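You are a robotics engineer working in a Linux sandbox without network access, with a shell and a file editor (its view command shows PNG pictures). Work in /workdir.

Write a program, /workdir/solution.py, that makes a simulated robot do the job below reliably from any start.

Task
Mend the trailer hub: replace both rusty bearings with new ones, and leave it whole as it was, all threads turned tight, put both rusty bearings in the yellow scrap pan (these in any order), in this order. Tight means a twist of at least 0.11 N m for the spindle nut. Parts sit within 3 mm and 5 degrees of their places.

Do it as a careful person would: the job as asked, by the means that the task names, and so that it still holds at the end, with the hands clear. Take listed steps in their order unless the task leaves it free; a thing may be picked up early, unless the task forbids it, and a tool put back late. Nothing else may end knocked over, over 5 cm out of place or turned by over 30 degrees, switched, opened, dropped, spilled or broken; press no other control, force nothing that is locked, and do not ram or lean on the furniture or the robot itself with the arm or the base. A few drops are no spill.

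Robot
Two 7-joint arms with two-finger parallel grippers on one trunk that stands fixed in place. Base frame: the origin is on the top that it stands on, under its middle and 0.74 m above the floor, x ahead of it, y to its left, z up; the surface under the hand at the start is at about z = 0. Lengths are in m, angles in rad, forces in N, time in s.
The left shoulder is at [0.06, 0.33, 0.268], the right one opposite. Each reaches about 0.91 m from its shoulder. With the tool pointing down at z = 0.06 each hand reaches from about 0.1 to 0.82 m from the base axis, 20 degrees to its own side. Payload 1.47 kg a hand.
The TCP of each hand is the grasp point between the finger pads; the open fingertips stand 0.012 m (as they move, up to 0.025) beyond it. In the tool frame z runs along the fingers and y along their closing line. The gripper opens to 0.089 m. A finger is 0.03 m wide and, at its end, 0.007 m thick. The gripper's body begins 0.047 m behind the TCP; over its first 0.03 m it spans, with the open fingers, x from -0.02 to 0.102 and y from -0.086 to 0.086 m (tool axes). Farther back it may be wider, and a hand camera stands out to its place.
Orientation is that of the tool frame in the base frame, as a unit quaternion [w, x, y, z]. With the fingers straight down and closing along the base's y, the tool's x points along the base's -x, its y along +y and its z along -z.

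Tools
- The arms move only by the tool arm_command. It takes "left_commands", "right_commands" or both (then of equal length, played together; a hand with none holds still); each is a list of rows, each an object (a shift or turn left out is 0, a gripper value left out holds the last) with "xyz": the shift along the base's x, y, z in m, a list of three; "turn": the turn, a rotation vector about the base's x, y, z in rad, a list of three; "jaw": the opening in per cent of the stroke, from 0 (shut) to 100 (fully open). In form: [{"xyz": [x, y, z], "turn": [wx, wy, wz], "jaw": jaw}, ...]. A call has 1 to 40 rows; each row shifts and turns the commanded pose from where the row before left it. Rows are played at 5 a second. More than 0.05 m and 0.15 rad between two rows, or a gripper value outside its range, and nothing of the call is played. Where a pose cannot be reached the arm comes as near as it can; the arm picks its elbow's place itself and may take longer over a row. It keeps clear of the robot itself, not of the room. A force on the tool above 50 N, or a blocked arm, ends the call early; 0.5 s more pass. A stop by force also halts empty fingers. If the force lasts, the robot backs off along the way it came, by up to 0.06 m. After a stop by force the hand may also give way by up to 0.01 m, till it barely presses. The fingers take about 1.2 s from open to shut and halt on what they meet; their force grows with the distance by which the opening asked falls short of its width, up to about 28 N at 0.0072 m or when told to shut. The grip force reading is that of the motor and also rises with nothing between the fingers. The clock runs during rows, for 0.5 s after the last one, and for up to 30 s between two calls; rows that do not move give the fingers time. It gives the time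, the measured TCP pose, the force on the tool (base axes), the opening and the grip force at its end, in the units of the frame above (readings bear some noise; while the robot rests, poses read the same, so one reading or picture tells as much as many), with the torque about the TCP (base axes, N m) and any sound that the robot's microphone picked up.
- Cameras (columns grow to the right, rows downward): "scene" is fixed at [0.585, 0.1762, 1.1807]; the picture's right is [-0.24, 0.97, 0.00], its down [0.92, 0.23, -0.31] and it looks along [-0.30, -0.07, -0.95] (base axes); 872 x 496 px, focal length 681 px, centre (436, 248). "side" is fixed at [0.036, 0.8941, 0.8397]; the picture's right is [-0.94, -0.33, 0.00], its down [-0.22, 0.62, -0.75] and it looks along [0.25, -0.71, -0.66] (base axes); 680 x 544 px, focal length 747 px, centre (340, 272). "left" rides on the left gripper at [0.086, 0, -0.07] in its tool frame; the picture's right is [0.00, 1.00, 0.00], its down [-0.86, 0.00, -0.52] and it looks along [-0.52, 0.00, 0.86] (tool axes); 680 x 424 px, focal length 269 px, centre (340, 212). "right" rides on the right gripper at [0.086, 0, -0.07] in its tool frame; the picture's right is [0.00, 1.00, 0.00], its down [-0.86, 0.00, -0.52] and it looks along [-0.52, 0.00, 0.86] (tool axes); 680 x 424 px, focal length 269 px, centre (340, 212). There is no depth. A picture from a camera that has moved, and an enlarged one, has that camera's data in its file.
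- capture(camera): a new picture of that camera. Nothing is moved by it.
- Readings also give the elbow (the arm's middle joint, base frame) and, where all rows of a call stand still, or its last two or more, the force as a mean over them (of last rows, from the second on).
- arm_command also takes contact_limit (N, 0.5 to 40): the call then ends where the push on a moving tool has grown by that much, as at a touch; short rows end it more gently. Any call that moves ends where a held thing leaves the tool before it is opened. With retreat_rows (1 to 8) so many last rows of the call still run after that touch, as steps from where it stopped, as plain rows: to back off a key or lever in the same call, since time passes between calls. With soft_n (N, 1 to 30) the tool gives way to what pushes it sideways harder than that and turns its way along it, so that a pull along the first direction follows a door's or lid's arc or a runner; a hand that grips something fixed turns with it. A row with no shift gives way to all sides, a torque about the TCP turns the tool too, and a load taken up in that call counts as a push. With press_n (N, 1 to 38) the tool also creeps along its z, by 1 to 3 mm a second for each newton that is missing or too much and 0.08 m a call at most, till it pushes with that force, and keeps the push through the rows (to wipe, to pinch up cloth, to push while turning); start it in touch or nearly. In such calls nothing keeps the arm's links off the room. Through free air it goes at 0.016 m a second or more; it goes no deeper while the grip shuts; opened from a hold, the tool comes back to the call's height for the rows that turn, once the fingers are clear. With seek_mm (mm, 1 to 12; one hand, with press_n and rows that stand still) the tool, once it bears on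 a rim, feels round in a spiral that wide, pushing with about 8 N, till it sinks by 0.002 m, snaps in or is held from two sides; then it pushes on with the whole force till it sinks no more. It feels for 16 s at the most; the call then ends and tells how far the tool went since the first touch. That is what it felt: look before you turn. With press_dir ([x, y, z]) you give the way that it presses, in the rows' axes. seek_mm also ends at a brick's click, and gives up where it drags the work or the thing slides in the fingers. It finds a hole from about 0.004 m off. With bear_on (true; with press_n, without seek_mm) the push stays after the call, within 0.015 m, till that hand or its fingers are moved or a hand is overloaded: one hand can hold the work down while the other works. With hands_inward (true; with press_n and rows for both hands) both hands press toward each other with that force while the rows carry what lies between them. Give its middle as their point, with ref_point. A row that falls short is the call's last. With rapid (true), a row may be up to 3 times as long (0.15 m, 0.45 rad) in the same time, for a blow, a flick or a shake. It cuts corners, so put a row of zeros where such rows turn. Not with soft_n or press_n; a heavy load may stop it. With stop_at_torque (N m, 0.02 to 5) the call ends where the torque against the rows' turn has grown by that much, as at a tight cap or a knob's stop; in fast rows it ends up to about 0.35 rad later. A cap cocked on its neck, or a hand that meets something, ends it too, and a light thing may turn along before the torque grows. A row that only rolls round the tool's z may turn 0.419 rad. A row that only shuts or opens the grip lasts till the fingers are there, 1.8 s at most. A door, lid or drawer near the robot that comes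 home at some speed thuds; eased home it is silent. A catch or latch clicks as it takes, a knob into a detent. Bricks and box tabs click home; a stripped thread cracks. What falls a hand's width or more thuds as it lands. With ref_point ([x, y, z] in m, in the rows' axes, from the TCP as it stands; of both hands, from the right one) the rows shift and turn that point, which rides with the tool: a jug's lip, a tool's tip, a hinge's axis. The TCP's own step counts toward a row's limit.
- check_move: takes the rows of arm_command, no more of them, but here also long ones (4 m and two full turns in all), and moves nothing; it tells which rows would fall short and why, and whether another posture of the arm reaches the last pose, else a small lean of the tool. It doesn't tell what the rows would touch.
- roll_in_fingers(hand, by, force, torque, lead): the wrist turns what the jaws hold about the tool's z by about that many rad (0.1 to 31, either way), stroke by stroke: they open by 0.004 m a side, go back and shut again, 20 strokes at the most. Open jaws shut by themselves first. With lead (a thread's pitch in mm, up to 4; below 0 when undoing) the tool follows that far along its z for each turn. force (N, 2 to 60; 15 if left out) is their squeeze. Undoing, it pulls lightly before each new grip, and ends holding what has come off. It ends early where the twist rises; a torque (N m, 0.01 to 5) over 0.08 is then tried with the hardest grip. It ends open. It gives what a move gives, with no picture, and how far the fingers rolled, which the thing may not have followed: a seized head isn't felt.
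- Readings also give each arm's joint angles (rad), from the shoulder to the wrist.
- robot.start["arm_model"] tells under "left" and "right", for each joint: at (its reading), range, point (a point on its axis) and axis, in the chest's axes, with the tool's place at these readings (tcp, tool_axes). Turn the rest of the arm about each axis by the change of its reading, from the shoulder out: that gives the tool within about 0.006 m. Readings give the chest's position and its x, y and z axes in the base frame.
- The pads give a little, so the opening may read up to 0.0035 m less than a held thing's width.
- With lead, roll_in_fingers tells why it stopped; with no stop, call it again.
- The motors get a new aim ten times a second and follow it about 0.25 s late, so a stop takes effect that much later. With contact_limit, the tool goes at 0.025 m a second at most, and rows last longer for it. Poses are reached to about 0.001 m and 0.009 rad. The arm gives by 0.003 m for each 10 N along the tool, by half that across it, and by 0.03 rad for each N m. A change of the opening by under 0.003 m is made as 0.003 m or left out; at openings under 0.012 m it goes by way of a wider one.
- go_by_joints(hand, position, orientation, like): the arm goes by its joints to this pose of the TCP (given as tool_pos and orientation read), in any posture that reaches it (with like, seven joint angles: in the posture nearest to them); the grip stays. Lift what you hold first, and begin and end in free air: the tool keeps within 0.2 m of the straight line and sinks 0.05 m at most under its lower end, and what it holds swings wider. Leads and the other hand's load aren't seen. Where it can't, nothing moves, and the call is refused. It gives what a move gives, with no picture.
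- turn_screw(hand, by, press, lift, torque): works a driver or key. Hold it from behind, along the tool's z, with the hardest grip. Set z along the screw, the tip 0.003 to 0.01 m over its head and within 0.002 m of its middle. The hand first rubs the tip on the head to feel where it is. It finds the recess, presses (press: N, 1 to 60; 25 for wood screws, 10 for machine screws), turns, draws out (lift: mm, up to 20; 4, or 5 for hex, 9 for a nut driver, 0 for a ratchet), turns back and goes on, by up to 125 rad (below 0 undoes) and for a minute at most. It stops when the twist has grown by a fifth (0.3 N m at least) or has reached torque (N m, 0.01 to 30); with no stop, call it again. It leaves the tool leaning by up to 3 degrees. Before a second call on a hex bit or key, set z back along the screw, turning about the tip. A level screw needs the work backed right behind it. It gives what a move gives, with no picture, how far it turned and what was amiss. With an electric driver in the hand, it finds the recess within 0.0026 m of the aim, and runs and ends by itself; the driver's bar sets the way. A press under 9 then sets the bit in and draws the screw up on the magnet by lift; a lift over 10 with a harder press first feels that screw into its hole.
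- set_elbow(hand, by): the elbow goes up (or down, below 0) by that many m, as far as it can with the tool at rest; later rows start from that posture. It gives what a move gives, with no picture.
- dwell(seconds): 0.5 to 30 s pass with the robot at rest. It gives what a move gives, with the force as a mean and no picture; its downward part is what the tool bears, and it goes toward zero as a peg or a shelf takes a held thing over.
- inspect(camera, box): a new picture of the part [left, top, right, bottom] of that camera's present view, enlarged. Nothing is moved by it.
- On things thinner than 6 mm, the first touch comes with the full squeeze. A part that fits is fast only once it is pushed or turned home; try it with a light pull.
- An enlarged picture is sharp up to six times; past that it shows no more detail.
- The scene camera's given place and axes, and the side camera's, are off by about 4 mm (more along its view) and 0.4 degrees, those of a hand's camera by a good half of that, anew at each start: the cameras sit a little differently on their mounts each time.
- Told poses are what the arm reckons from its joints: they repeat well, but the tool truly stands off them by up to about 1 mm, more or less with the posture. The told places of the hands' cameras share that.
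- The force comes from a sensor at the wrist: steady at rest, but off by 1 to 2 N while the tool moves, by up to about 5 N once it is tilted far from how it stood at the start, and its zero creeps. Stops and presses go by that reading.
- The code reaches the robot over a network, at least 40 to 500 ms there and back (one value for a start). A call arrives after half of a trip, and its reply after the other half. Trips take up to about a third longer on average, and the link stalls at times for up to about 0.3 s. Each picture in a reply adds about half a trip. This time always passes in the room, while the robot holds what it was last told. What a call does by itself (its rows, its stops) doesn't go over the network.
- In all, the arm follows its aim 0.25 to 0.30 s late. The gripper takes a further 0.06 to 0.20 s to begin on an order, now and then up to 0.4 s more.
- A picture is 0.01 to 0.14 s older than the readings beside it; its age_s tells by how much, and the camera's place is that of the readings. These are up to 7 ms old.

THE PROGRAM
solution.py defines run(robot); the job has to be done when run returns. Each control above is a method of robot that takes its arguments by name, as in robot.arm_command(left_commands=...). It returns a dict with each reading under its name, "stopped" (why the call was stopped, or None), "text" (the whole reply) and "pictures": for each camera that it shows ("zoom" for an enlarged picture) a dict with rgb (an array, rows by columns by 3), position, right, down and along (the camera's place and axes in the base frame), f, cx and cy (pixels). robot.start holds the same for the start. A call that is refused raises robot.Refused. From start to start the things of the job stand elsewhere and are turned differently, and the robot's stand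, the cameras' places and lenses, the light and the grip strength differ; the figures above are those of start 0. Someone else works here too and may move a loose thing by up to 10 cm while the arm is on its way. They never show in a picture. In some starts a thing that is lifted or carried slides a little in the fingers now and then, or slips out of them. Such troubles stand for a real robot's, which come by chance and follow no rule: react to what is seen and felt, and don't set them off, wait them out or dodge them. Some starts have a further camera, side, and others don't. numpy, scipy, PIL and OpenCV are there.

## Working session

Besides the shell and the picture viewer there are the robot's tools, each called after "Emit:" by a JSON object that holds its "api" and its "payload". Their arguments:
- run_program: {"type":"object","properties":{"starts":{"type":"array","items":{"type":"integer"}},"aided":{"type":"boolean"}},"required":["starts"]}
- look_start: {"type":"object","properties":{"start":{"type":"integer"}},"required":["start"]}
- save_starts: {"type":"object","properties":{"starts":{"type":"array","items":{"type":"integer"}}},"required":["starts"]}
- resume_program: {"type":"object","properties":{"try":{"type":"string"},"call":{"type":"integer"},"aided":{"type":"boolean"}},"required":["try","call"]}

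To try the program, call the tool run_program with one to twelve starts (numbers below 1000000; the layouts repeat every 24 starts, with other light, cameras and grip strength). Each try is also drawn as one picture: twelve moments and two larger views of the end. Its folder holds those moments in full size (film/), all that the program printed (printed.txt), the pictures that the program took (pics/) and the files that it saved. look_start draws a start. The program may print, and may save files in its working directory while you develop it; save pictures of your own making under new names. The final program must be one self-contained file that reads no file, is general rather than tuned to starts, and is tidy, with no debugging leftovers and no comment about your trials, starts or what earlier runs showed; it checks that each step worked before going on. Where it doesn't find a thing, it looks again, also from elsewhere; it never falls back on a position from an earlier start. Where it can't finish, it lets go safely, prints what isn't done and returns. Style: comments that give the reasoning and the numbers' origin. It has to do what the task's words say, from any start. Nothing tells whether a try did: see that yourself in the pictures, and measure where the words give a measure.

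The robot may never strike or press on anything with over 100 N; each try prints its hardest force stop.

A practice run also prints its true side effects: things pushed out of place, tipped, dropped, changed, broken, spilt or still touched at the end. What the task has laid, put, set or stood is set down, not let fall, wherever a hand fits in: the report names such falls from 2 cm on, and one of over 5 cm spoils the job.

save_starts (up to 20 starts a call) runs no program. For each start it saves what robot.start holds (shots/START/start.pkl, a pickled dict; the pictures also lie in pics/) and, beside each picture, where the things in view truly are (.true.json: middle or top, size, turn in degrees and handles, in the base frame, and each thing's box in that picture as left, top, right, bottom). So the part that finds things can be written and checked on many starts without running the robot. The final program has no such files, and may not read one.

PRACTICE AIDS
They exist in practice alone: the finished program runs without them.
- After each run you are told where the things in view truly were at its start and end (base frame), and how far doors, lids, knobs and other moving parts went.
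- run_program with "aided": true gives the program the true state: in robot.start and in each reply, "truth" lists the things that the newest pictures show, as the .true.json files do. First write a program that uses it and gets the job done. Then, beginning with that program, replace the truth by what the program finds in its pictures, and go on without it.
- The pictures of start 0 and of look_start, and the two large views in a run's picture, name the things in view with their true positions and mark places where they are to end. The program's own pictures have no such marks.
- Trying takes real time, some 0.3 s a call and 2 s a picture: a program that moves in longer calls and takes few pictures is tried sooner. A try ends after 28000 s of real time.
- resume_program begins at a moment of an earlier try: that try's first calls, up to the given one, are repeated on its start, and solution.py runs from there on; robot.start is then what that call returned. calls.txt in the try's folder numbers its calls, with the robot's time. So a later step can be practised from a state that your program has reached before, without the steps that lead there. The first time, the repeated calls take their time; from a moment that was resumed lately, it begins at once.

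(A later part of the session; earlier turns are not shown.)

```bash
cd /workdir; cat dev/p7_look.py; cat dev/p6_bench.py
```

```text
# ---------------------------------------------------------------- moving about and looking

# The hands stay out of these boxes (low, high): all that lies beyond the table's far edge, and the space over its
# far left, where a wall cabinet juts out from 0.5 m up.
FURNITURE = [((0.72, -2, -1), (2, 2, 2)), ((0.55, 0.25, 0.46), (2, 0.65, 2))]


class Surveyor:
    """Moves the arms, one at a time, and keeps the bench up to date by looking."""

    def __init__(self, robot):
        self.robot, self.bench = robot, Bench()
        self.arms = [Arm(robot, "left"), Arm(robot, "right")]
        self.scene = View(robot.start["pictures"]["scene"], Mount(4 * MM, 0.007))
        self.fitter = None    # the arm that works on the hub
        self.before = None    # a picture from before the work, and the parts' bodies in it

    def route(self, arm, goal):
        """Poses to a goal: straight up, in one hump over whatever is in the way, and straight down.

        Any loose part may have been moved, so the hump clears the tallest of them everywhere.
        """
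        relief, cloud, poses = self.bench.relief(15 * MM), arm.cloud(), arm.path(goal)
        relief.heights = np.maximum(relief.heights, self.bench.tallest())
        clearance = (20 if arm.held else 30) * MM
        least = [pose.p[2] + max(clearance - relief.gap(pose.to_world(cloud)), 0) for pose in poses]
        least = maximum_filter1d(least, 3)
        heights = np.minimum(np.maximum.accumulate(least), np.maximum.accumulate(least[::-1])[::-1])
        return [pose.raised(z - pose.p[2]) for pose, z in zip(poses, heights)] + [goal]

    def travel(self, arm, goal):
        """Follow the route, halting at its corners, which the lagging arm would cut, and feeling the way down."""
        poses, leans = self.route(arm, goal), min(arm.pose.tilt, goal.tilt) < np.pi - 0.5
        if leans:    # a leaning hand draws the elbow down, until the forearm lies as low as the spindle's tip
            arm.lift_elbow()
        rows = rows_through([arm.pose, poses[0]], 15 * MM) + STILL + rows_through(poses[:-1], 25 * MM) + STILL
        stopped = arm.play(rows)
        if not stopped and leans:
            arm.lift_elbow()
        if not stopped and poses[-2].p[2] > goal.p[2] + 1 * MM:
            stopped = arm.shift(goal.p - arm.pose.p, contact_limit=8)
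        if stopped:
            raise Trouble(f"the {arm.name} hand met something on its way")

    def may_go(self, arm, goal):
        poses, cloud = self.route(arm, goal), thinned(arm.cloud(), 1500)
        points = np.vstack([pose.to_world(cloud) for pose in poses])
        return all(box_distance(points, *box).min() > 0 for box in FURNITURE) and arm.can_follow(poses)

    def park(self, *arms):
        """Take arms out to their sides, clear of the work and of the fixed camera's view, in their plain posture."""
        for arm in arms:
            rest = Pose([0.38, 0.6 * arm.side, 0.4], tool_axes(np.pi))
            if np.linalg.norm(arm.pose.p - rest.p) > 0.02:
                with contextlib.suppress(OutOfReach):
                    self.travel(arm, rest)
            if arm.contorted or np.linalg.norm(arm.pose.p - rest.p) > 0.02:
                # By its joints the hand swings up to 0.2 m wide, so that is done beside the table, with room all round.
                beside = Pose([0.1, 0.68 * arm.side, 0.4], tool_axes(-1.7 * arm.side))
                with contextlib.suppress(OutOfReach):
                    self.travel(arm, beside)
                arm.go_by_joints(beside)
                self.travel(arm, rest)

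    def make_ready(self, arm):
        """Park the other arm, and straighten this one if it is empty."""
        self.park(*[other for other in self.arms if other is not arm])
        if arm.contorted and not arm.held:
            self.park(arm)

    def go(self, arm, goal):
        self.make_ready(arm)
        self.travel(arm, goal)

    def nearest_arm(self, point):
        return min(self.arms, key=lambda arm: np.linalg.norm(point[:2] - arm.foot))

    def choose(self, arms, options, fits=lambda tool: True):
        """The (arm, tool) that costs least, among options (cost, tool) that fit and are in reach; None if none is."""
        ranked = []
        for arm in arms:
            # Changing arms takes a while, so one that is parked has to be clearly the better one.
            parked = abs(arm.pose.p[1]) > 0.55 and arm.pose.p[2] > 0.35
            costed = sorted(((cost + arm.strain(tool) + 0.5 * parked, tool) for cost, tool in options),
                            key=lambda option: option[0])
            fitting = list(itertools.islice((option for option in costed if fits(option[1])), 30))
            # Neighbours in the ranking are much alike, so after the best few only every fourth is tried.
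            ranked += [(fitting[0][0], arm, fitting[:3] + fitting[5::4])] if fitting else []
        for _, arm, fitting in sorted(ranked, key=lambda entry: entry[0]):
            self.make_ready(arm)
            for cost, tool in fitting:
                if self.may_go(arm, tool):
                    log("  CHOSE", arm.name, tool.p, "yaw", round(heading(tool), 2), "tilt", round(np.pi - tool.tilt, 2), "cost", round(cost, 2))  #DBG
                    return arm, tool
        return None

    def look_at(self, point, size, arms, distance=0.08, facing=UP, besides=None):
        """Bring a hand's camera to a point and take a picture, as (arm, view).

        facing: the axis of what is to be seen. Edge-on a ring shows little but its wall, which mirrors the table.
        besides: a view to differ from.
        """
        relief, cloud, bodies = self.bench.relief(15 * MM), hand_points(Arm.STROKE), self.bench.bodies()
        options = []
        # The camera looks in under the hand, so in a tight spot the hand can stand back by some 50 mm.
        for yaw, lean, back in itertools.product(np.arange(12) * np.pi / 6, (0, 0.4, 0.7, -0.3), (0, 0.05)):
            tool = Pose(point + tool_axes(yaw, lean) @ [back, 0, -distance - back / 2], tool_axes(yaw, lean))
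            lift = max(30 * MM - relief.gap(tool.to_world(cloud)), 0)
            eye = tool.raised(lift).to_world(Arm.EYE)
            hidden = not unhidden(point[None] + 12 * MM * UP, eye, bodies)[0]
            edge_on = max(0.5 - abs(unit(eye - point) @ facing), 0)
            if besides is None or unit(eye - point) @ unit(besides.camera().p - point) < np.cos(0.65):
                options.append((20 * lift + 10 * back + 3 * hidden + 6 * edge_on, tool.raised(lift)))
        choice = self.choose(arms, options)
        if choice is None:
            raise OutOfReach("no hand gets a view of a place")
        self.go(*choice)
        return choice[0], choice[0].look(point, size)

    def overviews(self):
        """Sets of wide pictures of the table, each set from other places."""
        for x, y, z in ((0.40, 0.22, 0.42), (0.34, 0.08, 0.45), (0.42, 0.36, 0.45)):
            views = []
            for arm in self.arms:
                self.go(arm, Pose([x, y * arm.side, z], tool_axes(np.pi, 0.25)))
                views.append(arm.look())
            yield views
            yield [self.scene_view()]

    def find_fixtures(self, *wanted):
        """Find fixtures anywhere on the table, to some 7 mm. Only the leaflet may be missing."""
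        capped = Group([(PLATE, Pose()), (SPINDLE, Pose()), (HUB, Pose(0.1 * UP)), (CAP, Pose(0.144 * UP))])
        signs = {PLATE: (capped, RED, ring_edge(0.02, 0.169)[:, :3], 0.03, np.arange(0, np.pi, 0.17)),
                 PAN: (PAN, YELLOW, PAN_FLOOR.surface, 0.03, np.arange(0, np.pi, 0.17)),
                 BOARD: (BOARD, DARK, MAT.surface, 0.06, np.arange(0, np.pi, 0.035)),
                 LEAFLET: (LEAFLET, PALE, LEAFLET.surface, 0.12, np.arange(-1, 1, 0.07))}
        missing = list(wanted)
        for views in self.overviews():
            for fixture in list(missing):
                pose = find_fixture(views, *signs[fixture])
                if pose is not None:
                    log("FIXTURE", [k for k, v in globals().items() if v is fixture][0], pose.p, round(pose.yaw, 3))  #DBG
                    if fixture is PAN and PAN in self.bench.fixtures:
                        self.bench.move_pan(pose)
                    self.bench.fixtures[fixture] = pose
                    missing.remove(fixture)
            if not missing:
                return
        if missing != [LEAFLET]:
            raise Trouble("the stand, the board or the pan is not to be seen")

    def calibrate(self, arm, shape, pose, point, size):
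        """Find how a hand's camera truly sits, and with it a shape's pose, by looking at the shape from three sides."""
        views = []
        for yaw in arm.unwound(point) + np.array([-1.5, 0, 1.5]):
            tool = Pose(point + 0.08 * UP, tool_axes(yaw))
            self.go(arm, tool.raised(max(30 * MM - self.bench.relief(15 * MM).gap(tool.to_world(arm.cloud())), 0)))
            views.append(arm.look(point, size))
        pose = best_shift(views, shape, pose, 20 * MM, slack=2.5 * MM)
        before = arm.mount.error, arm.mount.covariance
        pose = fit(views, shape, pose, [5 * MM, 5 * MM, 0.3 * MM, 0.002, 0.002, 0.1],
                   windows=(4, 2.5, 1.5, 0.8, 0.4, 0.2), calibrate=True)
        log("CALIBRATED", arm.name, pose.p * 1000, round(pose.yaw, 3), arm.mount.error * 1000, match(views, shape, pose, slack=0.5 * MM))  #DBG
        if match(views, shape, pose, slack=0.5 * MM) < 0.2:
            arm.mount.error, arm.mount.covariance = before
            raise Trouble(f"the {arm.name} camera does not show what the wide pictures showed")
        return pose

    def survey(self, parts):
        """Find the stand, the board, the pan and the leaflet, and calibrate both hands' cameras."""
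        bench = self.bench
        self.park(*self.arms)
        self.find_fixtures(PLATE, BOARD, PAN, LEAFLET)
        if bench.fixtures[BOARD].to_local(bench.stand.p)[1] < 0:
            bench.fixtures[BOARD] = bench.fixtures[BOARD].moved(by=np.pi * UP)
        for part in parts:
            part.pose = level_pose(bench.stand.p + part.seat * UP, bench.fixtures[PLATE].yaw)
        bench.stack = list(parts)
        self.fitter = self.nearest_arm(bench.stand.p)
        for arm in sorted(self.arms, key=lambda arm: arm is self.fitter):
            if arm is self.fitter:
                pose = self.calibrate(arm, bench.assembly(), bench.stand, bench.stand.p + 0.135 * UP, 0.11)
                bench.move_stand(pose.p)
            else:
                board = bench.fixtures[BOARD]
                pose = self.calibrate(arm, BOARD, board, board.to_world([0, MAT.low[1], MAT.high[2]]), np.inf)
                bench.fixtures[BOARD] = level_pose(pose.p * [1, 1, 0], pose.yaw)

    def locate_stand(self, part):
        """Look at the stand from above, and whether a part is on the spindle: a lost one may have dropped there."""
        bench, arm = self.bench, self.fitter
        top = max([SPINDLE.top] + [fitted.pose.p[2] + fitted.shape.top for fitted in bench.stack])
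        if part in bench.lost:
            top += part.shape.top - part.shape.foot
        self.go(arm, Pose(bench.stand.p + (top + 0.045) * UP, tool_axes(arm.unwound(bench.stand.p))))
        view = arm.look(bench.stand.p + 0.125 * UP, 0.1)
        if part in bench.lost:
            self.check_seat(view, part)
        try:
            self.measure_stand(view)
        finally:
            if part in bench.stack[-1:]:
                self.check_seat(view, part)

    def check_seat(self, view, part):
        """Count a part as on the spindle or as lost. Its outline is much like that of the next, so it must hide that."""
        bench = self.bench
        bench.lose(part)
        score, pose = seating(view, part, bench.stand, bench.bodies())
        log("ON SPINDLE?", part.name, round(score, 2), round(shows_through(view, (part.shape, pose), bench.assembly(), bench.stand), 2), round(pose.p[2] * 1000, 1))  #DBG
        if score > max(0.3, 3 * shows_through(view, (part.shape, pose), bench.assembly(), bench.stand)):
            bench.found(part, pose, bench.stack)

    def measure_stand(self, view):
        """Measure where the spindle is, as the stand slides under some 5 N, and how the parts sit on it."""
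        bench = self.bench
        bench.move_stand(best_shift([view], bench.assembly(), bench.stand, 10 * MM).p)
        for _ in range(2):
            pose = fit([view], bench.assembly(), bench.stand, [2 * MM, 2 * MM, 0.3 * MM, 0.003, 0.003, 0])
            bench.move_stand(pose.to_world(0.14 * UP))
            for part in bench.stack:
                if part.period or part.lead_in:
                    score, pose = seating(view, part, bench.stand, bench.bodies(part))
                    part.pose = pose if score > 0.25 else part.pose
        log("STAND", bench.stand.p[:2] * 1000, round(match([view], bench.assembly(), bench.stand), 2), [(p.name, round(p.pose.p[2] * 1000, 1), round(p.pose.yaw, 2), round(match([view], *p.body, bench.bodies(p), 0.5 * MM), 2)) for p in bench.stack[-1:]])  #DBG
        if match([view], bench.assembly(), bench.stand) < 0.15:
            raise Trouble("the spindle does not look as it should")

    def sees_pan(self, arm):
        """Look whether the pan is within 15 mm of where it was, and if so measure its pose."""
        pan = self.bench.fixtures[PAN]
        view = self.look_at(pan.p, 0.22, [arm], 0.07 if arm.held else 0.14)[1]
        others = [(arm.held.shape, arm.load)] if arm.held else []
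        pose = best_shift([view], PAN, pan, 15 * MM, others, 1.5 * MM)
        pose = fit([view], PAN, pose, [3 * MM, 3 * MM, 0, 0, 0, 0.1], others, windows=(3, 1.5, 0.8))
        log("PAN", pose.p * 1000, round(pose.yaw, 3), match([view], PAN, pose, others, 1 * MM))  #DBG
        if match([view], PAN, pose, others, 1 * MM) < 0.3:
            return False
        self.bench.move_pan(pose)
        return True

    def scene_view(self, point=None, size=np.inf):
        """A picture from the fixed camera with the arms out of the way, enlarged as a hand's is."""
        self.park(*self.arms)
        if point is None:
            return View(self.robot.capture(camera="scene")["pictures"]["scene"], self.scene.mount)
        reply = self.robot.inspect(camera="scene", box=self.scene.box_around(point, size))
        return View(reply["pictures"]["zoom"], self.scene.mount)

    def remember(self):
        bench = self.bench
        self.before = self.scene_view(), [(part.shape, part.pose.moved()) for part in bench.stack + bench.loose]

    def review(self):
        """Check by the fixed camera, which is off by up to 15 mm, that no loose part has been moved."""
        bench, moved = self.bench, []
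        for part in bench.loose:
            view = self.scene_view(part.pose.p, 0.2)
            pose = best_shift([view], part.shape, part.pose, 20 * MM, slack=1 * MM)
            log("REVIEW", part.name, (pose.p - part.pose.p) * 1000, round(match([view], part.shape, pose, slack=0.8 * MM), 2))  #DBG
            if match([view], part.shape, pose, slack=0.8 * MM) < 0.3:
                moved.append(part)
        for part in moved:
            bench.lose(part)
        for part in moved:
            self.search(part)

    def confirm(self, arm, part):
        """Look from where the hand is whether a loose part lies where it should, and correct its pose."""
        view, others = arm.look(part.pose.p, 2 * part.shape.radius + 0.03), self.bench.bodies(part)
        pose = best_shift([view], part.shape, part.pose, 10 * MM, others)
        pose = fit([view], part.shape, pose, [2 * MM, 2 * MM, 0.3 * MM, 0, 0, 0.1 if part.period else 0], others)
        score = match([view], part.shape, pose, others, 0.5 * MM)
        log("CONFIRM", part.name, pose.p * 1000, (pose.p - part.pose.p) * 1000, round(score, 2))  #DBG
        missed_at, part.missed_at = part.missed_at, None
        if score > 0.3:
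            part.pose = pose
        # If a search has just found it at the same place again, it is only hidden from here, or shows poorly.
        elif missed_at is None or np.linalg.norm(part.pose.p - missed_at) > 5 * MM:
            part.missed_at = part.pose.p
            self.bench.lose(part)
            raise Trouble(f"the {part.name} is not where it was")

    def examine(self, part, lead):
        """Look from two sides whether a part lies near a pose; if so it is known from then on."""
        bench, point = self.bench, lead.p
        framing = point, 2 * part.shape.radius + 0.06, self.arms, part.shape.radius + 0.06, lead.axis
        views = [self.look_at(*framing)[1]]
        views.append(self.look_at(*framing, besides=views[0])[1])
        score, pose = closest_match(views, part, point, bench.bodies())
        pose = part.right_way_up(pose)
        red = np.mean([view.share_of(RED, pose.to_world(thinned(part.shape.surface, 400))) for view in views])
        log("EXAMINED", part.name, point * 1000, pose.p * 1000, "tilt", round(pose.tilt, 3), "score", round(score, 2), "red", round(red, 2))  #DBG
        if score < 0.3 or any(np.linalg.norm(pose.p - other.pose.p) < 0.02 for other in bench.loose):
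            return False
        # Only their colour tells the bearings apart, and the cap from the hub's barrel.
        if part.shape in (BEARING, CAP) and (red > 0.4) != (part.rusty or part.shape is CAP):
            return False
        bench.found(part, levelled(part, pose, bench.ground()), bench.loose)
        return True

    def leads(self, part):
        """Poses in which a part may lie: under its last place, where the table has changed, and where it seems to show.

        For the last, ever farther tiles of the table are searched. The fixed camera is quick, so the hands' cameras,
        which also see what is hidden from it, lag by one tile.
        """
        bench = self.bench
        last = (part.pose or bench.fixtures[BOARD]).p * [1, 1, 0]
        if self.before:
            under = bench.ground().under(last + square_grid(part.shape.radius / 2, 2 * MM)).max()
            yield Pose(last + (under + (0 if under > 0.1 else part.shape.top)) * UP)    # on the spindle it hangs askew
            known = self.before[1] + bench.bodies(*bench.fixtures)
            points = newcomers(self.before[0], self.scene_view(), known, part.shape.radius)
            log("  NEWCOMERS", np.array(points) * 1000)  #DBG
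            yield from map(Pose, sorted(points, key=lambda point: np.linalg.norm(point - last))[:4])
        tiles = [tile for tile in last + square_grid(1.2, 0.24) if box_distance(tile[:2], *TABLE) < 0.1]
        looks = sorted(itertools.product(tiles, (False, True)),
                       key=lambda look: np.linalg.norm(look[0] - last) + 0.3 * look[1])
        for tile, by_hand in looks:
            tile = np.r_[np.clip(tile[:2], TABLE[0] + 0.12, TABLE[1] - 0.12), 0.02]
            try:
                view = self.look_at(tile, 0.32, self.arms, 0.25)[1] if by_hand else self.scene_view(tile, 0.32)
            except OutOfReach:
                continue
            for score, pose in sightings(view, part, tile, bench.ground(), bench.bodies(BOARD, PLATE, PAN)):
                if score > 0.25: log("  SIGHTING", part.name, by_hand, pose.p * 1000, round(pose.tilt, 2), round(score, 2))  #DBG
                if score > (0.3 if by_hand else 0.38):
                    yield pose

    def search(self, part):
        """Find a part that is not where it was, or has not been seen yet."""
        self.bench.lose(part)
        tried = []
        for lead in self.leads(part):
            taken = [other.pose for other in self.bench.loose]
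            alike = [pose for pose in tried if abs(pose.axis @ lead.axis) > 0.87]
            if all(np.linalg.norm(lead.p - pose.p) > 0.015 for pose in taken + alike):
                with contextlib.suppress(OutOfReach):
                    if self.examine(part, lead):
                        return
                tried.append(lead)
        raise Trouble(f"the {part.name} is not to be found")

    def round_up(self):
        """Find whatever is lost, before something is put on top of it."""
        for part in list(self.bench.lost):
            self.search(part)


# ---------------------------------------------------------------- what stands where

class Part:
    """A piece of the hub.

    width: across its gripped faces. seat: the height of its middle on the spindle. lead_in: how far above
    its seat it first bears, when it is put on. All in mm.
    grip: how the fingers hold it on the spindle, as grips takes it.
    period: the turn about its axis after which it looks the same, 0 if it is round.
    """

    def __init__(self, name, shape, width, seat, grip, lead_in=0, period=0.0, reversible=True):
        self.name, self.shape, self.grip, self.period, self.reversible = name, shape, grip, period, reversible
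        self.width, self.seat, self.lead_in = width * MM, seat * MM, lead_in * MM
        self.opening, self.rusty = self.width + 15 * MM, name.startswith("rusty")
        self.pose = None
        self.misses = []    # the tool poses in which a hand has failed to get it since it was last found
        self.missed_at = None   # the place at which it has just failed to show
        self.fallen = False     # whether it last left the fingers by slipping

    @property
    def body(self):
        return self.shape, self.pose

    def spread(self, across, up, tilt):
        """How far a pose may be off, along and about the part's own axes, as fit takes it."""
        return [across, across, up, tilt, tilt, 0.1 if self.period else 0]

    def right_way_up(self, pose):
        return pose @ Pose(R=turn([np.pi, 0, 0])) if self.reversible and pose.axis[2] < 0 else pose

    def closing_lines(self, pose):
        """The lines, up to 32 degrees off the level, along which the pads can shut on the part.

        They meet its sides, or the ends of a part that is as long as it is wide.
        """
        angles = np.arange(0, 2 * np.pi - 0.01, self.period or np.pi / 12)
        lines = [pose.R @ [-np.sin(angle), np.cos(angle), 0] for angle in angles]
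        if abs(pose.axis[2]) < 0.995:
            lines += [unit(np.cross(side * UP, pose.axis)) for side in (-1, 1)]
        if abs(self.shape.top - self.shape.foot - self.width) < 3 * MM:
            lines += [pose.axis, -pose.axis]
        return [line for line in lines if abs(line[2]) < 0.53]

    def grips(self, pose, lean, along, back):
        """Tools around the part, whose middle is along mm beside that of the pads and back mm behind their tips."""
        downs = [(line, unit(line[2] * line - UP)) for line in self.closing_lines(pose)]
        axes = [np.column_stack([np.cross(line, down), line, down]) @ turn([0, lean, 0]) for line, down in downs]
        return [Pose(pose.p - R @ [along * MM, 0, tip_reach(self.width) - back * MM], R) for R in axes]

    def bite(self, hold):
        """How far the part's wall reaches in between the pads."""
        _, low, high = max(self.shape.walls, key=lambda wall: wall[2] - wall[1])
        x, _, z = hold.to_world(np.linspace(low, high, 9)[:, None] * UP).T
        return np.minimum(15 * MM - np.abs(x), tip_reach(self.width) - z).max()

    def uprighting(self, hold):
        """The tool's lean that stands the held part up as far as the wrist allows, and the tilt that is left."""
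        if abs(hold.axis[1]) > 0.7:    # held by its ends, it can only be laid somewhere with more room
            return 0.0, np.pi / 2
        lean = np.arctan2(hold.axis[0], -hold.axis[2])
        lean = 0.2 + wrap(lean - 0.2, np.pi if self.reversible else 2 * np.pi)
        return np.clip(lean, -0.4, 0.8), abs(lean - np.clip(lean, -0.4, 0.8))


def hub_parts(kind):
    """The hub's parts from the lowest up, with "rusty" or "new" bearings.

    The fingertips stop 1.5 mm or more above what the part sits on. The spindle stands too high over the inner
    bearing for the palm, so that one is held with the corners of the pads and the hand leant aside by 45 degrees.
    """
    return [Part(f"{kind} inner bearing", BEARING, 41, 76, (0.78, -8, 3)),
            Part("spacer", SPACER, 32, 102, (0, 0, 3)),
            Part("hub body", HUB, 58.7, 100, (0, 0, 2), period=np.pi / 2, reversible=False),
            Part(f"{kind} outer bearing", BEARING, 41, 128, (0, 0, -1.5)),
            Part("washer", WASHER, 36, 140, (0, 0, 1.3)),
            Part("spindle nut", NUT, 30, 151, (0, 0, 5), lead_in=8, period=np.pi / 3),
            Part("dust cap", CAP, 58.7, 144, (0, 0, 10), lead_in=3, reversible=False)]


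class Bench:
    """What the robot knows of the table."""

    def __init__(self):
        self.fixtures = {}    # the poses of PLATE, BOARD, PAN and LEAFLET; the spindle stands on the plate's middle
        self.stack = []       # the parts on the spindle, from the lowest up
        self.loose = []       # the parts that lie around
        self.lost = []        # the parts that have to be looked for; any other is in a hand
        self.shunned = []     # circles (point, radius) in which nothing is to be parked

    @property
    def stand(self):
        return Pose(self.fixtures[PLATE].p * [1, 1, 0])

    def move_stand(self, point):
        for pose in [self.fixtures[PLATE]] + [part.pose for part in self.stack]:
            pose.p[:2] = point[:2]

    def move_pan(self, pose):
        for part in filter(self.in_pan, self.loose):
            part.pose = pose @ self.fixtures[PAN].inverse() @ part.pose
        self.fixtures[PAN] = pose

    def assembly(self):
        return Group([(SPINDLE, Pose())] + [(part.shape, self.stand.inverse() @ part.pose) for part in self.stack])

    def bodies(self, *without):
        """All (shape, pose) bodies, but for the parts and fixtures named."""
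        spindle = [(SPINDLE, self.stand)] if PLATE in self.fixtures and SPINDLE not in without else []
        return (spindle + [(shape, pose) for shape, pose in self.fixtures.items() if shape not in without]
                + [part.body for part in self.stack + self.loose if part not in without])

    def relief(self, margin, *without):
        """The relief with a margin around everything, and up to 15 mm more around the leaflet, seen from afar only."""
        relief = Relief(self.bodies(LEAFLET, *without), margin)
        if LEAFLET in self.fixtures and LEAFLET not in without:
            leaflet = Relief([(LEAFLET, self.fixtures[LEAFLET])], margin + min(4 * margin, 15 * MM))
            relief.heights = np.maximum(relief.heights, leaflet.heights)
        return relief

    def ground(self):
        """What a falling part can come to lie on."""
        return Relief(self.bodies(LEAFLET))

    def tallest(self):
        """How high any part may stand on the board, a lost one on its edge; the pan is lower."""
        return max([0.04] + [part.pose.p[2] + part.shape.top for part in self.loose]
                   + [MAT.high[2] + 2 * part.shape.radius for part in self.lost])

    def forget(self, part):
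        for parts in (self.stack, self.loose, self.lost):
            if part in parts:
                parts.remove(part)

    def lose(self, part):
        self.forget(part)
        self.lost.append(part)

    def found(self, part, pose, among):
        self.forget(part)
        part.pose, part.misses = pose, []
        among.append(part)

    def parking_places(self, part, reserved=()):
        """Places where a part stands level with room for the fingers, as (cost, point).

        The mat is best, being farthest from the board's edges; the bare table, well inside its rim, is the last resort.
        reserved: further circles to keep free.
        """
        footing = part.shape.profile[part.shape.profile[:, 1] == part.shape.foot, 0].max() + 6 * MM
        local = square_grid(0.6, 0.02)
        grounds = [MAT.covers(local, -footing), PLANK.covers(local, -footing - 8 * MM) & ~MAT.covers(local, footing),
                   ~PLANK.covers(local, part.shape.radius + 0.03)]
        local[:, 2] = np.select(grounds, [MAT.high[2], PLANK.high[2], 0])
        points = self.fixtures[BOARD].to_world(local)
        room = Relief(self.bodies(part, BOARD)).room(points)
        for point, radius in [*reserved, *self.shunned]:
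            room = np.minimum(room, np.linalg.norm((points - point)[:, :2], axis=1) - radius)
        # An open finger takes 20 mm beside the part; the rest is to spare.
        costs = np.select(grounds, [0, 0.5, 2]) + 100 * np.maximum(0.03 + part.shape.radius - room, 0)
        free = np.any(grounds, axis=0) & (box_distance(points[:, :2], *TABLE) < -0.17)
        return [(costs[i], points[i]) for i in np.flatnonzero(free & (room > part.shape.radius + 0.012))]

    def pan_places(self):
        """Free places along the pan as (cost, point). Those at its ends are best, which leaves room for two."""
        places = [(-20 * abs(y), self.fixtures[PAN].to_world([0, y, PAN_FLOOR.high[2]]))
                  for y in (-0.032, -0.024, -0.016, 0.016, 0.024, 0.032)]
        return [(cost, p) for cost, p in places if all(np.linalg.norm(p - part.pose.p) > 0.047 for part in self.loose)]

    def on_stand(self, part):
        return PLATE.covers(self.fixtures[PLATE].to_local(part.pose.p), part.shape.radius)

    def in_pan(self, part):
        return part in self.loose and PAN_FLOOR.covers(self.fixtures[PAN].to_local(part.pose.p))
```

```bash
cd /workdir; cat dev/p1_geom.py dev/p3_parts.py; cat dev/dbg.py dev/drop.py; cat dev/tr.sh
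```

```text
import contextlib
import functools
import itertools

import cv2
import numpy as np
from scipy.ndimage import maximum_filter1d
from scipy.spatial.transform import Rotation

MM = 0.001
UP = np.array([0.0, 0.0, 1.0])


# ---------------------------------------------------------------- poses

def unit(v):
    return v / (np.linalg.norm(v, axis=-1, keepdims=True) + 1e-12)


def turn(vector):
    return Rotation.from_rotvec(vector).as_matrix()


def turn_of(matrix):
    return Rotation.from_matrix(matrix).as_rotvec()


def wrap(angle, period=2 * np.pi):
    return (angle + period / 2) % period - period / 2


def swing(a, b):
    """The shortest rotation that takes the direction a into b."""
    axis = np.cross(a, b)
    if np.linalg.norm(axis) < 1e-9:
        axis = np.cross(a, [0.6, 0.8, 0.0]) * 1e-9
    return turn(axis / np.linalg.norm(axis) * np.arctan2(np.linalg.norm(axis), a @ b))


class Pose:
    """A rigid frame: origin p, axes as the columns of R."""

    def __init__(self, p=(0, 0, 0), R=None):
        self.p = np.array(p, float)
        self.R = np.eye(3) if R is None else np.array(R, float)

    def __matmul__(self, other):
        return Pose(self.p + self.R @ other.p, self.R @ other.R)

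    def inverse(self):
        return Pose(-self.R.T @ self.p, self.R.T)

    def to_world(self, points):
        return np.asarray(points) @ self.R.T + self.p

    def to_local(self, points):
        return (np.asarray(points) - self.p) @ self.R

    def moved(self, shift=(0, 0, 0), by=(0, 0, 0)):
        """Shifted, and turned about its own origin, both in the outer frame's axes."""
        return Pose(self.p + shift, turn(by) @ self.R)

    def raised(self, height):
        return self.moved(height * UP)

    @property
    def axis(self):
        return self.R[:, 2]

    @property
    def tilt(self):
        return float(np.arccos(np.clip(self.R[2, 2], -1, 1)))

    @property
    def yaw(self):
        x = swing(self.axis, UP) @ self.R[:, 0]
        return float(np.arctan2(x[1], x[0]))


def level_pose(p, yaw=0.0):
    return Pose(p, turn(yaw * UP))


def tool_axes(yaw, lean=0.0):
    """Fingers down, turned about the vertical, then leant about their closing line.

    The camera stands out towards yaw + pi, and a lean above 0 lifts it.
    """
    return turn(yaw * UP) @ np.diag([-1.0, 1.0, -1.0]) @ turn([0, lean, 0])


# ---------------------------------------------------------------- shapes

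def box_distance(points, low, high):
    gap = np.maximum(np.asarray(low) - points, points - np.asarray(high))
    return np.linalg.norm(np.maximum(gap, 0), axis=-1) + np.minimum(gap.max(axis=-1), 0)


def line_edge(a, b, spacing=1.5 * MM):
    """Points along a straight edge, each row as point and tangent."""
    a, b = np.array(a, float), np.array(b, float)
    n = int(np.clip(np.linalg.norm(b - a) / spacing, 2, 80))
    points = a + ((np.arange(n) + 0.5) / n)[:, None] * (b - a)
    return np.hstack([points, np.tile(unit(b - a), (n, 1))])


def placed(edges, pose):
    return np.hstack([pose.to_world(edges[:, :3]), edges[:, 3:] @ pose.R.T])


def loop_edge(corners, spacing=1.5 * MM):
    return np.vstack([line_edge(a, b, spacing) for a, b in zip(corners, np.roll(corners, -1, 0))])


def ring_edge(radius, z, most=120):
    a = np.linspace(0, 2 * np.pi, int(np.clip(4.2 * radius / MM, 12, most)), endpoint=False)
    c, s = np.cos(a), np.sin(a)
    return np.c_[radius * c, radius * s, z + 0 * a, -s, c, 0 * a]


def wall_edges(radius, low, high, eye):
    """The two lines in which a cylinder's wall turns away from the eye."""
    if np.hypot(*eye[:2]) < 1.05 * radius:
        return []
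    angles = np.arctan2(eye[1], eye[0]) + np.arccos(radius / np.hypot(*eye[:2])) * np.array([-1, 1])
    return [line_edge([x, y, low], [x, y, high]) for x, y in radius * np.c_[np.cos(angles), np.sin(angles)]]


class Turned:
    """A solid of revolution about its z axis.

    profile: its section as (radius, z) in mm, the outer wall running upward.
    marks: further circles that show on it.
    """

    CELL, MARGIN = 0.2 * MM, 30 * MM

    def __init__(self, profile, marks=()):
        self.profile = np.array(profile, float) * MM
        self.radius, self.top = self.profile.max(axis=0)
        self.foot = self.profile[:, 1].min()
        circles = [c for c in [*self.profile, *np.reshape(marks, (-1, 2)) * MM] if c[0] > 0]
        self.rims = np.vstack([ring_edge(r, z) for r, z in circles])
        sides = zip(self.profile, np.roll(self.profile, -1, 0))
        self.walls = [(a[0], a[1], b[1]) for a, b in sides if a[0] == b[0] > 0 and b[1] > a[1]]
        section = loop_edge(np.c_[self.profile, 0 * self.profile[:, 0]])[:, :2]
        self.surface = np.vstack([ring_edge(r, z, most=240)[:, :3] for r, z in [*self.profile, *section]])
        # The signed distance is looked up in a table over (radius, z).
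        self.origin = np.array([0, self.foot - self.MARGIN])
        size = ((np.array([self.radius, self.top]) + self.MARGIN - self.origin) / self.CELL).astype(int)
        solid = np.zeros(size[::-1], np.uint8)
        cv2.fillPoly(solid, [np.round((self.profile - self.origin) / self.CELL).astype(np.int32)], 1)
        self.table = self.CELL * (cv2.distanceTransform(1 - solid, cv2.DIST_L2, 5)
                                  - np.maximum(cv2.distanceTransform(solid, cv2.DIST_L2, 5) - 1, 0))

    def distance(self, points):
        cell = np.stack([np.hypot(points[..., 0], points[..., 1]), points[..., 2] - self.origin[1]], -1) / self.CELL
        inside = np.clip(cell, 0, np.array(self.table.shape[::-1]) - 1)
        index = np.round(inside).astype(int)
        return self.table[index[..., 1], index[..., 0]] + self.CELL * np.linalg.norm(cell - inside, axis=-1)

    def edges(self, eye):
        return np.vstack([self.rims] + [line for wall in self.walls for line in wall_edges(*wall, eye)])


class Nut(Turned):
    """A hexagon with a bore; two of its flats face along y."""

    def __init__(self, flats, height, bore):
        r, h = flats / 2, height / 2
        super().__init__([(bore / 2, -h), (r * 1.155, -h), (r * 1.155, h), (bore / 2, h)])
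        a = np.arange(6) * np.pi / 3
        self.apothem, self.normals = r * MM, np.c_[-np.sin(a), np.cos(a), 0 * a]
        ends = [np.c_[self.radius * np.cos(a), self.radius * np.sin(a), z + 0 * a] for z in (self.foot, self.top)]
        self.surface = self.surface[self.distance(self.surface) < 0.5 * MM]
        self.rims = np.vstack([ring_edge(bore / 2 * MM, z) for z in (self.foot, self.top)]
                              + [loop_edge(end) for end in ends] + [line_edge(*pair) for pair in zip(*ends)])

    def distance(self, points):
        return np.maximum(super().distance(points), (points @ self.normals.T).max(axis=-1) - self.apothem)

    def edges(self, eye):
        return self.rims


class Hub(Turned):
    """The hub body: turned, with four wheel studs on its flange, at 45 degrees to its x axis."""

    def __init__(self, profile, stud, pitch_radius):
        super().__init__(profile)
        self.stud = Turned(stud)
        self.seats = pitch_radius * MM * np.array(list(itertools.product((-1, 1), (-1, 1), (0,)))) / np.sqrt(2)
        self.surface = np.vstack([self.surface] + [self.stud.surface + s for s in self.seats])

    def distance(self, points):
        folded = np.concatenate([np.abs(points[..., :2]), points[..., 2:]], -1)
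        return np.minimum(super().distance(points), self.stud.distance(folded - self.seats[-1]))

    def edges(self, eye):
        return np.vstack([super().edges(eye)] + [self.stud.edges(eye - s) + np.r_[s, 0, 0, 0] for s in self.seats])


class Slab:
    """A box that shows by its upper rim; sizes in mm."""

    def __init__(self, low, high):
        self.low, self.high = np.array(low) * MM, np.array(high) * MM
        (x0, y0, _), (x1, y1, z) = self.low, self.high
        self.rims = loop_edge(np.array([(x0, y0, z), (x1, y0, z), (x1, y1, z), (x0, y1, z)]), 3 * MM)
        self.surface = np.array(list(itertools.product(np.linspace(x0, x1, int((x1 - x0) / 0.0014) + 2),
                                                       np.linspace(y0, y1, int((y1 - y0) / 0.0014) + 2), [z])))

    def distance(self, points):
        return box_distance(points, self.low, self.high)

    def edges(self, eye):
        return self.rims

    def covers(self, points, margin=0.0):
        return box_distance(points[..., :2], self.low[:2], self.high[:2]) <= margin


class Group:
    """Several (shape, pose) members that move as one."""

    def __init__(self, members):
        self.members = members

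    def surface(self):
        return np.vstack([pose.to_world(shape.surface) for shape, pose in self.members])

    def distance(self, points):
        return np.min([shape.distance(pose.to_local(points)) for shape, pose in self.members], axis=0)

    def edges(self, eye):
        return np.vstack([placed(shape.edges(pose.to_local(eye)), pose) for shape, pose in self.members])


# ---------------------------------------------------------------- the parts
# Sections in mm, measured in enlarged pictures of the parts; a loose part's origin is its middle.

def ring(half, marks=()):
    """A ring with two like faces, from the upper half of its section."""
    return Turned([(r, -z) for r, z in half[::-1]] + half, [(r, side * z) for r, z in marks for side in (-1, 1)])


BEARING = ring([(20.5, 8), (19.5, 9), (13.5, 9), (12.85, 8.1)], marks=[(15.4, 9), (16.4, 9)])
SPACER = ring([(16, 17), (13.5, 17), (12.85, 16.1)])
WASHER = ring([(18, 3), (10.8, 3), (10.3, 2.1)])
NUT = Nut(30, 15, 20)
CAP = Turned([(26.2, -25), (29.35, -25), (29.35, 19.5), (27.85, 23), (0, 25), (0, 15), (26.2, 15)])
HUB = Hub([(20.85, -27), (29.35, -27), (29.35, -23), (56, -23), (56, -15), (29.35, -15), (29.35, 19), (26, 19),
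           (26, 26), (25, 27), (21.8, 27), (20.85, 25.8), (20.85, 19), (16.7, 19), (16.7, -15), (20.85, -15)],
          stud=[(0, -15), (5, -15), (5, 2), (4, 3), (0, 3)], pitch_radius=45)
SPINDLE = Turned([(0, 25), (33.7, 25), (33.7, 31), (16, 31), (16, 67), (12.5, 67), (12.5, 132.5), (10, 137),
                  (10, 152.5), (8, 155), (0, 155)])

# The larger things have their origin on the table.
PLATE = Slab((-60, -80, 15), (60, 80, 25))
PLANK = Slab((-110, -340, -30), (110, 340, 15))    # reaching down into the table, as nothing gets under it
MAT = Slab((-100, -138, 15), (100, 130, 17))    # on the plank, with the stand beyond its +y edge
BOARD = Group([(PLANK, Pose()), (MAT, Pose())])
PAN_FLOOR = Slab((-50, -70, 0), (50, 70, 4))
PAN = Group([(PAN_FLOOR, Pose())]
            + [(wall, level_pose((0, 0, 0), yaw)) for yaw in (0, np.pi)
               for wall in (Slab((51, -75, 0), (55, 75, 28)), Slab((-55, 71, 0), (55, 75, 28)))])
# An A3 sheet on a prop that leans it back at 60 degrees.
LEAFLET = Group([(Slab((0, -210, -2), (297, 210, 0)), Pose([-0.06, 0, 0.008], turn([0, -np.pi / 3, 0])))])


import time as _time
np.set_printoptions(precision=3, suppress=True, linewidth=200)
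_LOG=open('trace.txt','w'); _SEEN={}
def log(*a): print(*a,file=_LOG,flush=True)
_T0=_time.time()
def trace(arm, reply, rows, options):
    if reply['time']>_TMAX[0]: _TMAX[0]+=300; raise Stuck('time')
    extra=[l[:150] for l in reply['text'].split('\n') if not l.startswith(('left_','right_','time','chest','hardest press','stops so far','left joints','right joints'))]
    d=np.sum([r.get('xyz',[0,0,0]) for r in rows],0)*1000; w=np.sum([r.get('turn',[0,0,0]) for r in rows],0)
    log(f"    t{reply['time']:.0f}/{_time.time()-_T0:.0f} {arm.name[0]} n{len(rows)} d{np.round(d,1)} w{w[2]:.2f} {round(rows[0]['jaw']*.89,1) if 'jaw' in rows[0] else ''} {list(options.values()) or ''} -> {np.round(arm.pose.p*1000,1)} hd{heading(arm.pose):.2f} F{arm.force} T{arm.torque[2]} w{arm.width*1000:.1f} j{np.round(arm.joints,1)}", extra or '')
def spy(robot, cam, names=''):
    if 'truth' not in robot.start: return
    r=robot.capture(camera=cam); T=r.get('truth',[]); T=T['things'] if isinstance(T,dict) else T
    for t in T:
        k=(t['name'],tuple(t.get('centre',t.get('top'))),t.get('yaw'),t.get('tilt'))
        if k not in _SEEN and (not names or any(n in t['name'] for n in names.split())):
            _SEEN[k]=1; log('      TRUTH',*k)

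_TMAX=[4500]
_locate=Surveyor.locate_stand
def _locate2(self, part):
    _m=Surveyor.measure_stand; box=[]
    self.measure_stand=lambda v:(box.append(v),_m(self,v))
    try: _locate(self, part)
    finally: del self.measure_stand
    b=self.bench; view=box[0]
    if part in b.loose:
        s,pose=seating(view, part, b.stand, b.bodies())
        log("  ABSENT", part.name, round(s,2), round(shows_through(view,(part.shape,pose),b.assembly(),b.stand),2))
Surveyor.locate_stand=_locate2

_travel=Surveyor.travel; _DROPS=[0]; _RNG=[None]
def _travel2(self, arm, goal):
    if _RNG[0] is None: _RNG[0]=np.random.default_rng(int(self.scene.rgb.sum())%100000)
    rng=_RNG[0]
    if arm.held and _DROPS[0]<4 and np.linalg.norm(goal.p-arm.pose.p)>0.05 and rng.random()<0.17:
        poses=self.route(arm, goal)
        rows=rows_through([arm.pose, poses[0]], 15*MM)+STILL+rows_through(poses[:-1], 25*MM)
        k=int(rng.integers(1,len(rows)))
        part=arm.held; arm.play(rows[:max(k-2,1)]); arm.held=None
        with contextlib.suppress(Trouble): arm.play([dict(r, jaw=100*part.opening/arm.STROKE) for r in rows[max(k-2,1):k+1]])
        arm.held=part
        _DROPS[0]+=1; log("DROP", part.name, arm.load.p*1000)
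        raise Slipped("dropped on purpose")
    _travel(self, arm, goal)
Surveyor.travel=_travel2
#!/bin/bash
# tr.sh run  -> summary lines of trace
grep -v "^    t" runs/$1/trace.txt | sed 's/  */ /g; s/np.float64//g; s/\[ /[/g; s/ \]/]/g; s/\([0-9][0-9]\.[0-9]\)[0-9]\+/\1/g; s/\(0\.[0-9][0-9]\)[0-9]\+/\1/g' | cut -c1-${2:-170}
```

```bash
cd /workdir; ls runs | tail -60 | tr '\n' ' '; echo; grep -n "check" runs/041_start131/trace.txt | head -8 | cut -c1-330; n=$(grep -n "meet the other arm; short by 0.00" runs/041_start131/trace.txt | head -1 | cut -d: -f1); echo $n; sed -n "$((n-22)),$((n+3))p" runs/041_start131/trace.txt | cut -c1-300
```

```text
035_start85 035_start86 035_start87 035_start88 035_start89 035_start90 035_start91 035_start92 035_start93 035_start94 036_start92 037_start100 037_start101 037_start102 037_start103 037_start104 037_start88 037_start93 037_start95 037_start96 037_start97 037_start98 037_start99 038_start100 039_start100 039_start103 039_start104 039_start105 039_start106 039_start107 039_start108 039_start109 039_start110 039_start111 039_start112 039_start88 040_start112 040_start113 040_start114 040_start115 040_start116 040_start117 040_start118 040_start119 040_start120 040_start121 040_start122 040_start123 041_start124 041_start125 041_start126 041_start127 041_start128 041_start129 041_start130 041_start131 041_start132 041_start133 041_start134 041_start135 
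76:   check left [ 0.171 -0.2    0.094] 1.05 0.4 left hand would fall short: row 38 (row 38: the arm would meet the other arm; short by 0.014 m and 0.035 rad; another posture of the arm reaches the last pose)
77:   check left [ 0.183 -0.211  0.094] 0.52 0.4 left hand would fall short: row 38 (row 38: the arm would meet the other arm; short by 0.015 m and 0.052 rad; another posture of the arm reaches the last pose)
656:   check left [0.238 0.251 0.204] 2.88 0.0 left hand would fall short: row 1 (row 1: the arm would meet the other arm; short by 0.004 m and 0.0 rad; another posture of the arm reaches the last pose)
657:   check left [0.238 0.251 0.204] 2.62 0.0 left hand would fall short: row 1 (row 1: the arm would meet the other arm; short by 0.004 m and 0.0 rad; another posture of the arm reaches the last pose)
658:   check left [0.238 0.251 0.204] -3.14 0.0 left hand would fall short: row 1 (row 1: the arm would meet the other arm; short by 0.004 m and 0.0 rad; another posture of the arm reaches the last pose)
659:   check left [0.239 0.251 0.204] 2.1 0.0 left hand would fall short: row 1 (row 1: the arm would meet the other arm; short by 0.004 m and 0.0 rad; another posture of the arm reaches the last pose)
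660:   check left [0.239 0.252 0.204] 1.57 0.0 left hand would fall short: row 1 (row 1: the arm would meet the other arm; short by 0.004 m and 0.0 rad; another posture of the arm reaches the last pose)
661:   check left [0.239 0.252 0.204] 1.05 0.0 left hand would fall short: row 1 (row 1: the arm would meet the other arm; short by 0.004 m and 0.0 rad; another posture of the arm reaches the last pose)
656
STAND [238.972 251.216] 0.55 [('hub body', np.float64(100.0), -0.01, 0.77)]
ON SPINDLE? hub body 0.77 0.0 100.0
      TRUTH new blue bearing (0.24, 0.25, 0.076) -14.0 0
      TRUTH brass spacer (0.24, 0.25, 0.102) -83.0 0
      TRUTH hub body (0.24, 0.251, 0.1) -90.0 0
STEP fitting the new outer bearing
    t1172/1408 l n4 d[0.6 0.4 0.8] w0.00   -> [239.5 250.9 200.3] hd2.72 F[-0.1 -1.1 -0.4] T0.01 w73.7 j[ 0.  -1.1  0.3  2.9  0.3  1.4 -0.3] 
STAND [239.023 251.015] 0.55 [('hub body', np.float64(100.0), -0.01, 0.78)]
  ABSENT new outer bearing 0.42 0.61
  CHOSE left [ 0.106 -0.155  0.034] yaw 1.83 tilt 0.0 cost 2.07
    t1180/1417 l n27 d[-133.7 -405.6  -85.4] w-0.89   -> [ 106.  -153.6  114.3] hd1.83 F[-0.1 -0.9 -0.4] T0.01 w73.7 j[-0.6 -0.4  2.   2.1  0.5  0.9 -0.2] 
    t1183/1418 l n6 d[ -0.2  -1.1 -51.7] w0.00  [8] -> [ 105.3 -154.8   63.2] hd1.83 F[-0.2 -1.  -0.1] T0.0 w73.7 j[-0.7 -0.6  2.1  2.1  0.7  0.8 -0.3] 
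    t1184/1419 l n1 d[0 0 0] w0.00 56.0  -> [ 105.3 -154.7   62.9] hd1.83 F[-0.3 -0.9 -0.1] T0.01 w55.7 j[-0.7 -0.6  2.1  2.1  0.7  0.8 -0.3] 
CONFIRM new outer bearing [ 105.514 -154.413    8.584] [-0.327  0.254 -0.416] 0.9
    t1186/1421 l n5 d[  0.2   0.3 -15.7] w-0.00  [8] -> [ 106.4 -154.8   47.5] hd1.83 F[-0.4 -0.9 -0.3] T0.01 w55.7 j[-0.7 -0.6  2.2  2.1  0.7  0.8 -0.3] 
    t1187/1422 l n1 d[-0.4  0.2 -0.2] w-0.00  [10] -> [ 106.  -154.7   47.4] hd1.83 F[-0.3 -0.9 -0.4] T0.01 w55.7 j[-0.7 -0.6  2.2  2.1  0.7  0.8 -0.3] 
    t1188/1422 l n1 d[-0.2  0.1 -0.1] w-0.00  [10] -> [ 106.2 -154.7   47.4] hd1.83 F[-0.2 -1.1 -0.1] T0.01 w55.7 j[-0.7 -0.6  2.2  2.1  0.7  0.8 -0.3] 
    t1189/1423 l n1 d[-0.3  0.1 -0.1] w-0.00  [10] -> [ 105.1 -154.8   47.5] hd1.83 F[-0.2 -0.9 -0.1] T0.02 w55.7 j[-0.7 -0.6  2.2  2.1  0.7  0.8 -0.3] 
    t1190/1424 l n5 d[  0.4   0.4 -13.6] w0.00  [6] -> [ 105.9 -153.8   33.3] hd1.84 F[-0.3 -1.  -0.2] T0.0 w55.7 j[-0.8 -0.6  2.2  2.1  0.7  0.8 -0.3] 
    t1192/1424 l n3 d[0 0 0] w0.00   -> [ 105.6 -153.8   33.5] hd1.83 F[-0.4 -0.8 -0.2] T0.0 w55.7 j[-0.8 -0.6  2.2  2.1  0.7  0.8 -0.3] 
    t1193/1425 l n1 d[0 0 0] w0.00 0.0  -> [ 105.6 -153.8   33.5] hd1.83 F[-0.2 -0.7  0.1] T0.0 w39.7 j[-0.8 -0.6  2.2  2.1  0.7  0.8 -0.3] 
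    t1194/1427 l n3 d[0 0 0] w0.00   -> [ 105.6 -153.8   33.5] hd1.83 F[-0.4 -1.1 -0.1] T0.0 w39.7 j[-0.8 -0.6  2.2  2.1  0.7  0.8 -0.3] 
   check left [0.238 0.251 0.204] 2.88 0.0 left hand would fall short: row 1 (row 1: the arm would meet the other arm; short by 0.004 m and 0.0 rad; another posture of the arm reaches the last pose)
   check left [0.238 0.251 0.204] 2.62 0.0 left hand would fall short: row 1 (row 1: the arm would meet the other arm; short by 0.004 m and 0.0 rad; another posture of the arm reaches the last pose)
   check left [0.238 0.251 0.204] -3.14 0.0 left hand would fall short: row 1 (row 1: the arm would meet the other arm; short by 0.004 m and 0.0 rad; another posture of the arm reaches the last pose)
   check left [0.239 0.251 0.204] 2.1 0.0 left hand would fall short: row 1 (row 1: the arm would meet the other arm; short by 0.004 m and 0.0 rad; another posture of the arm reaches the last pose)
```

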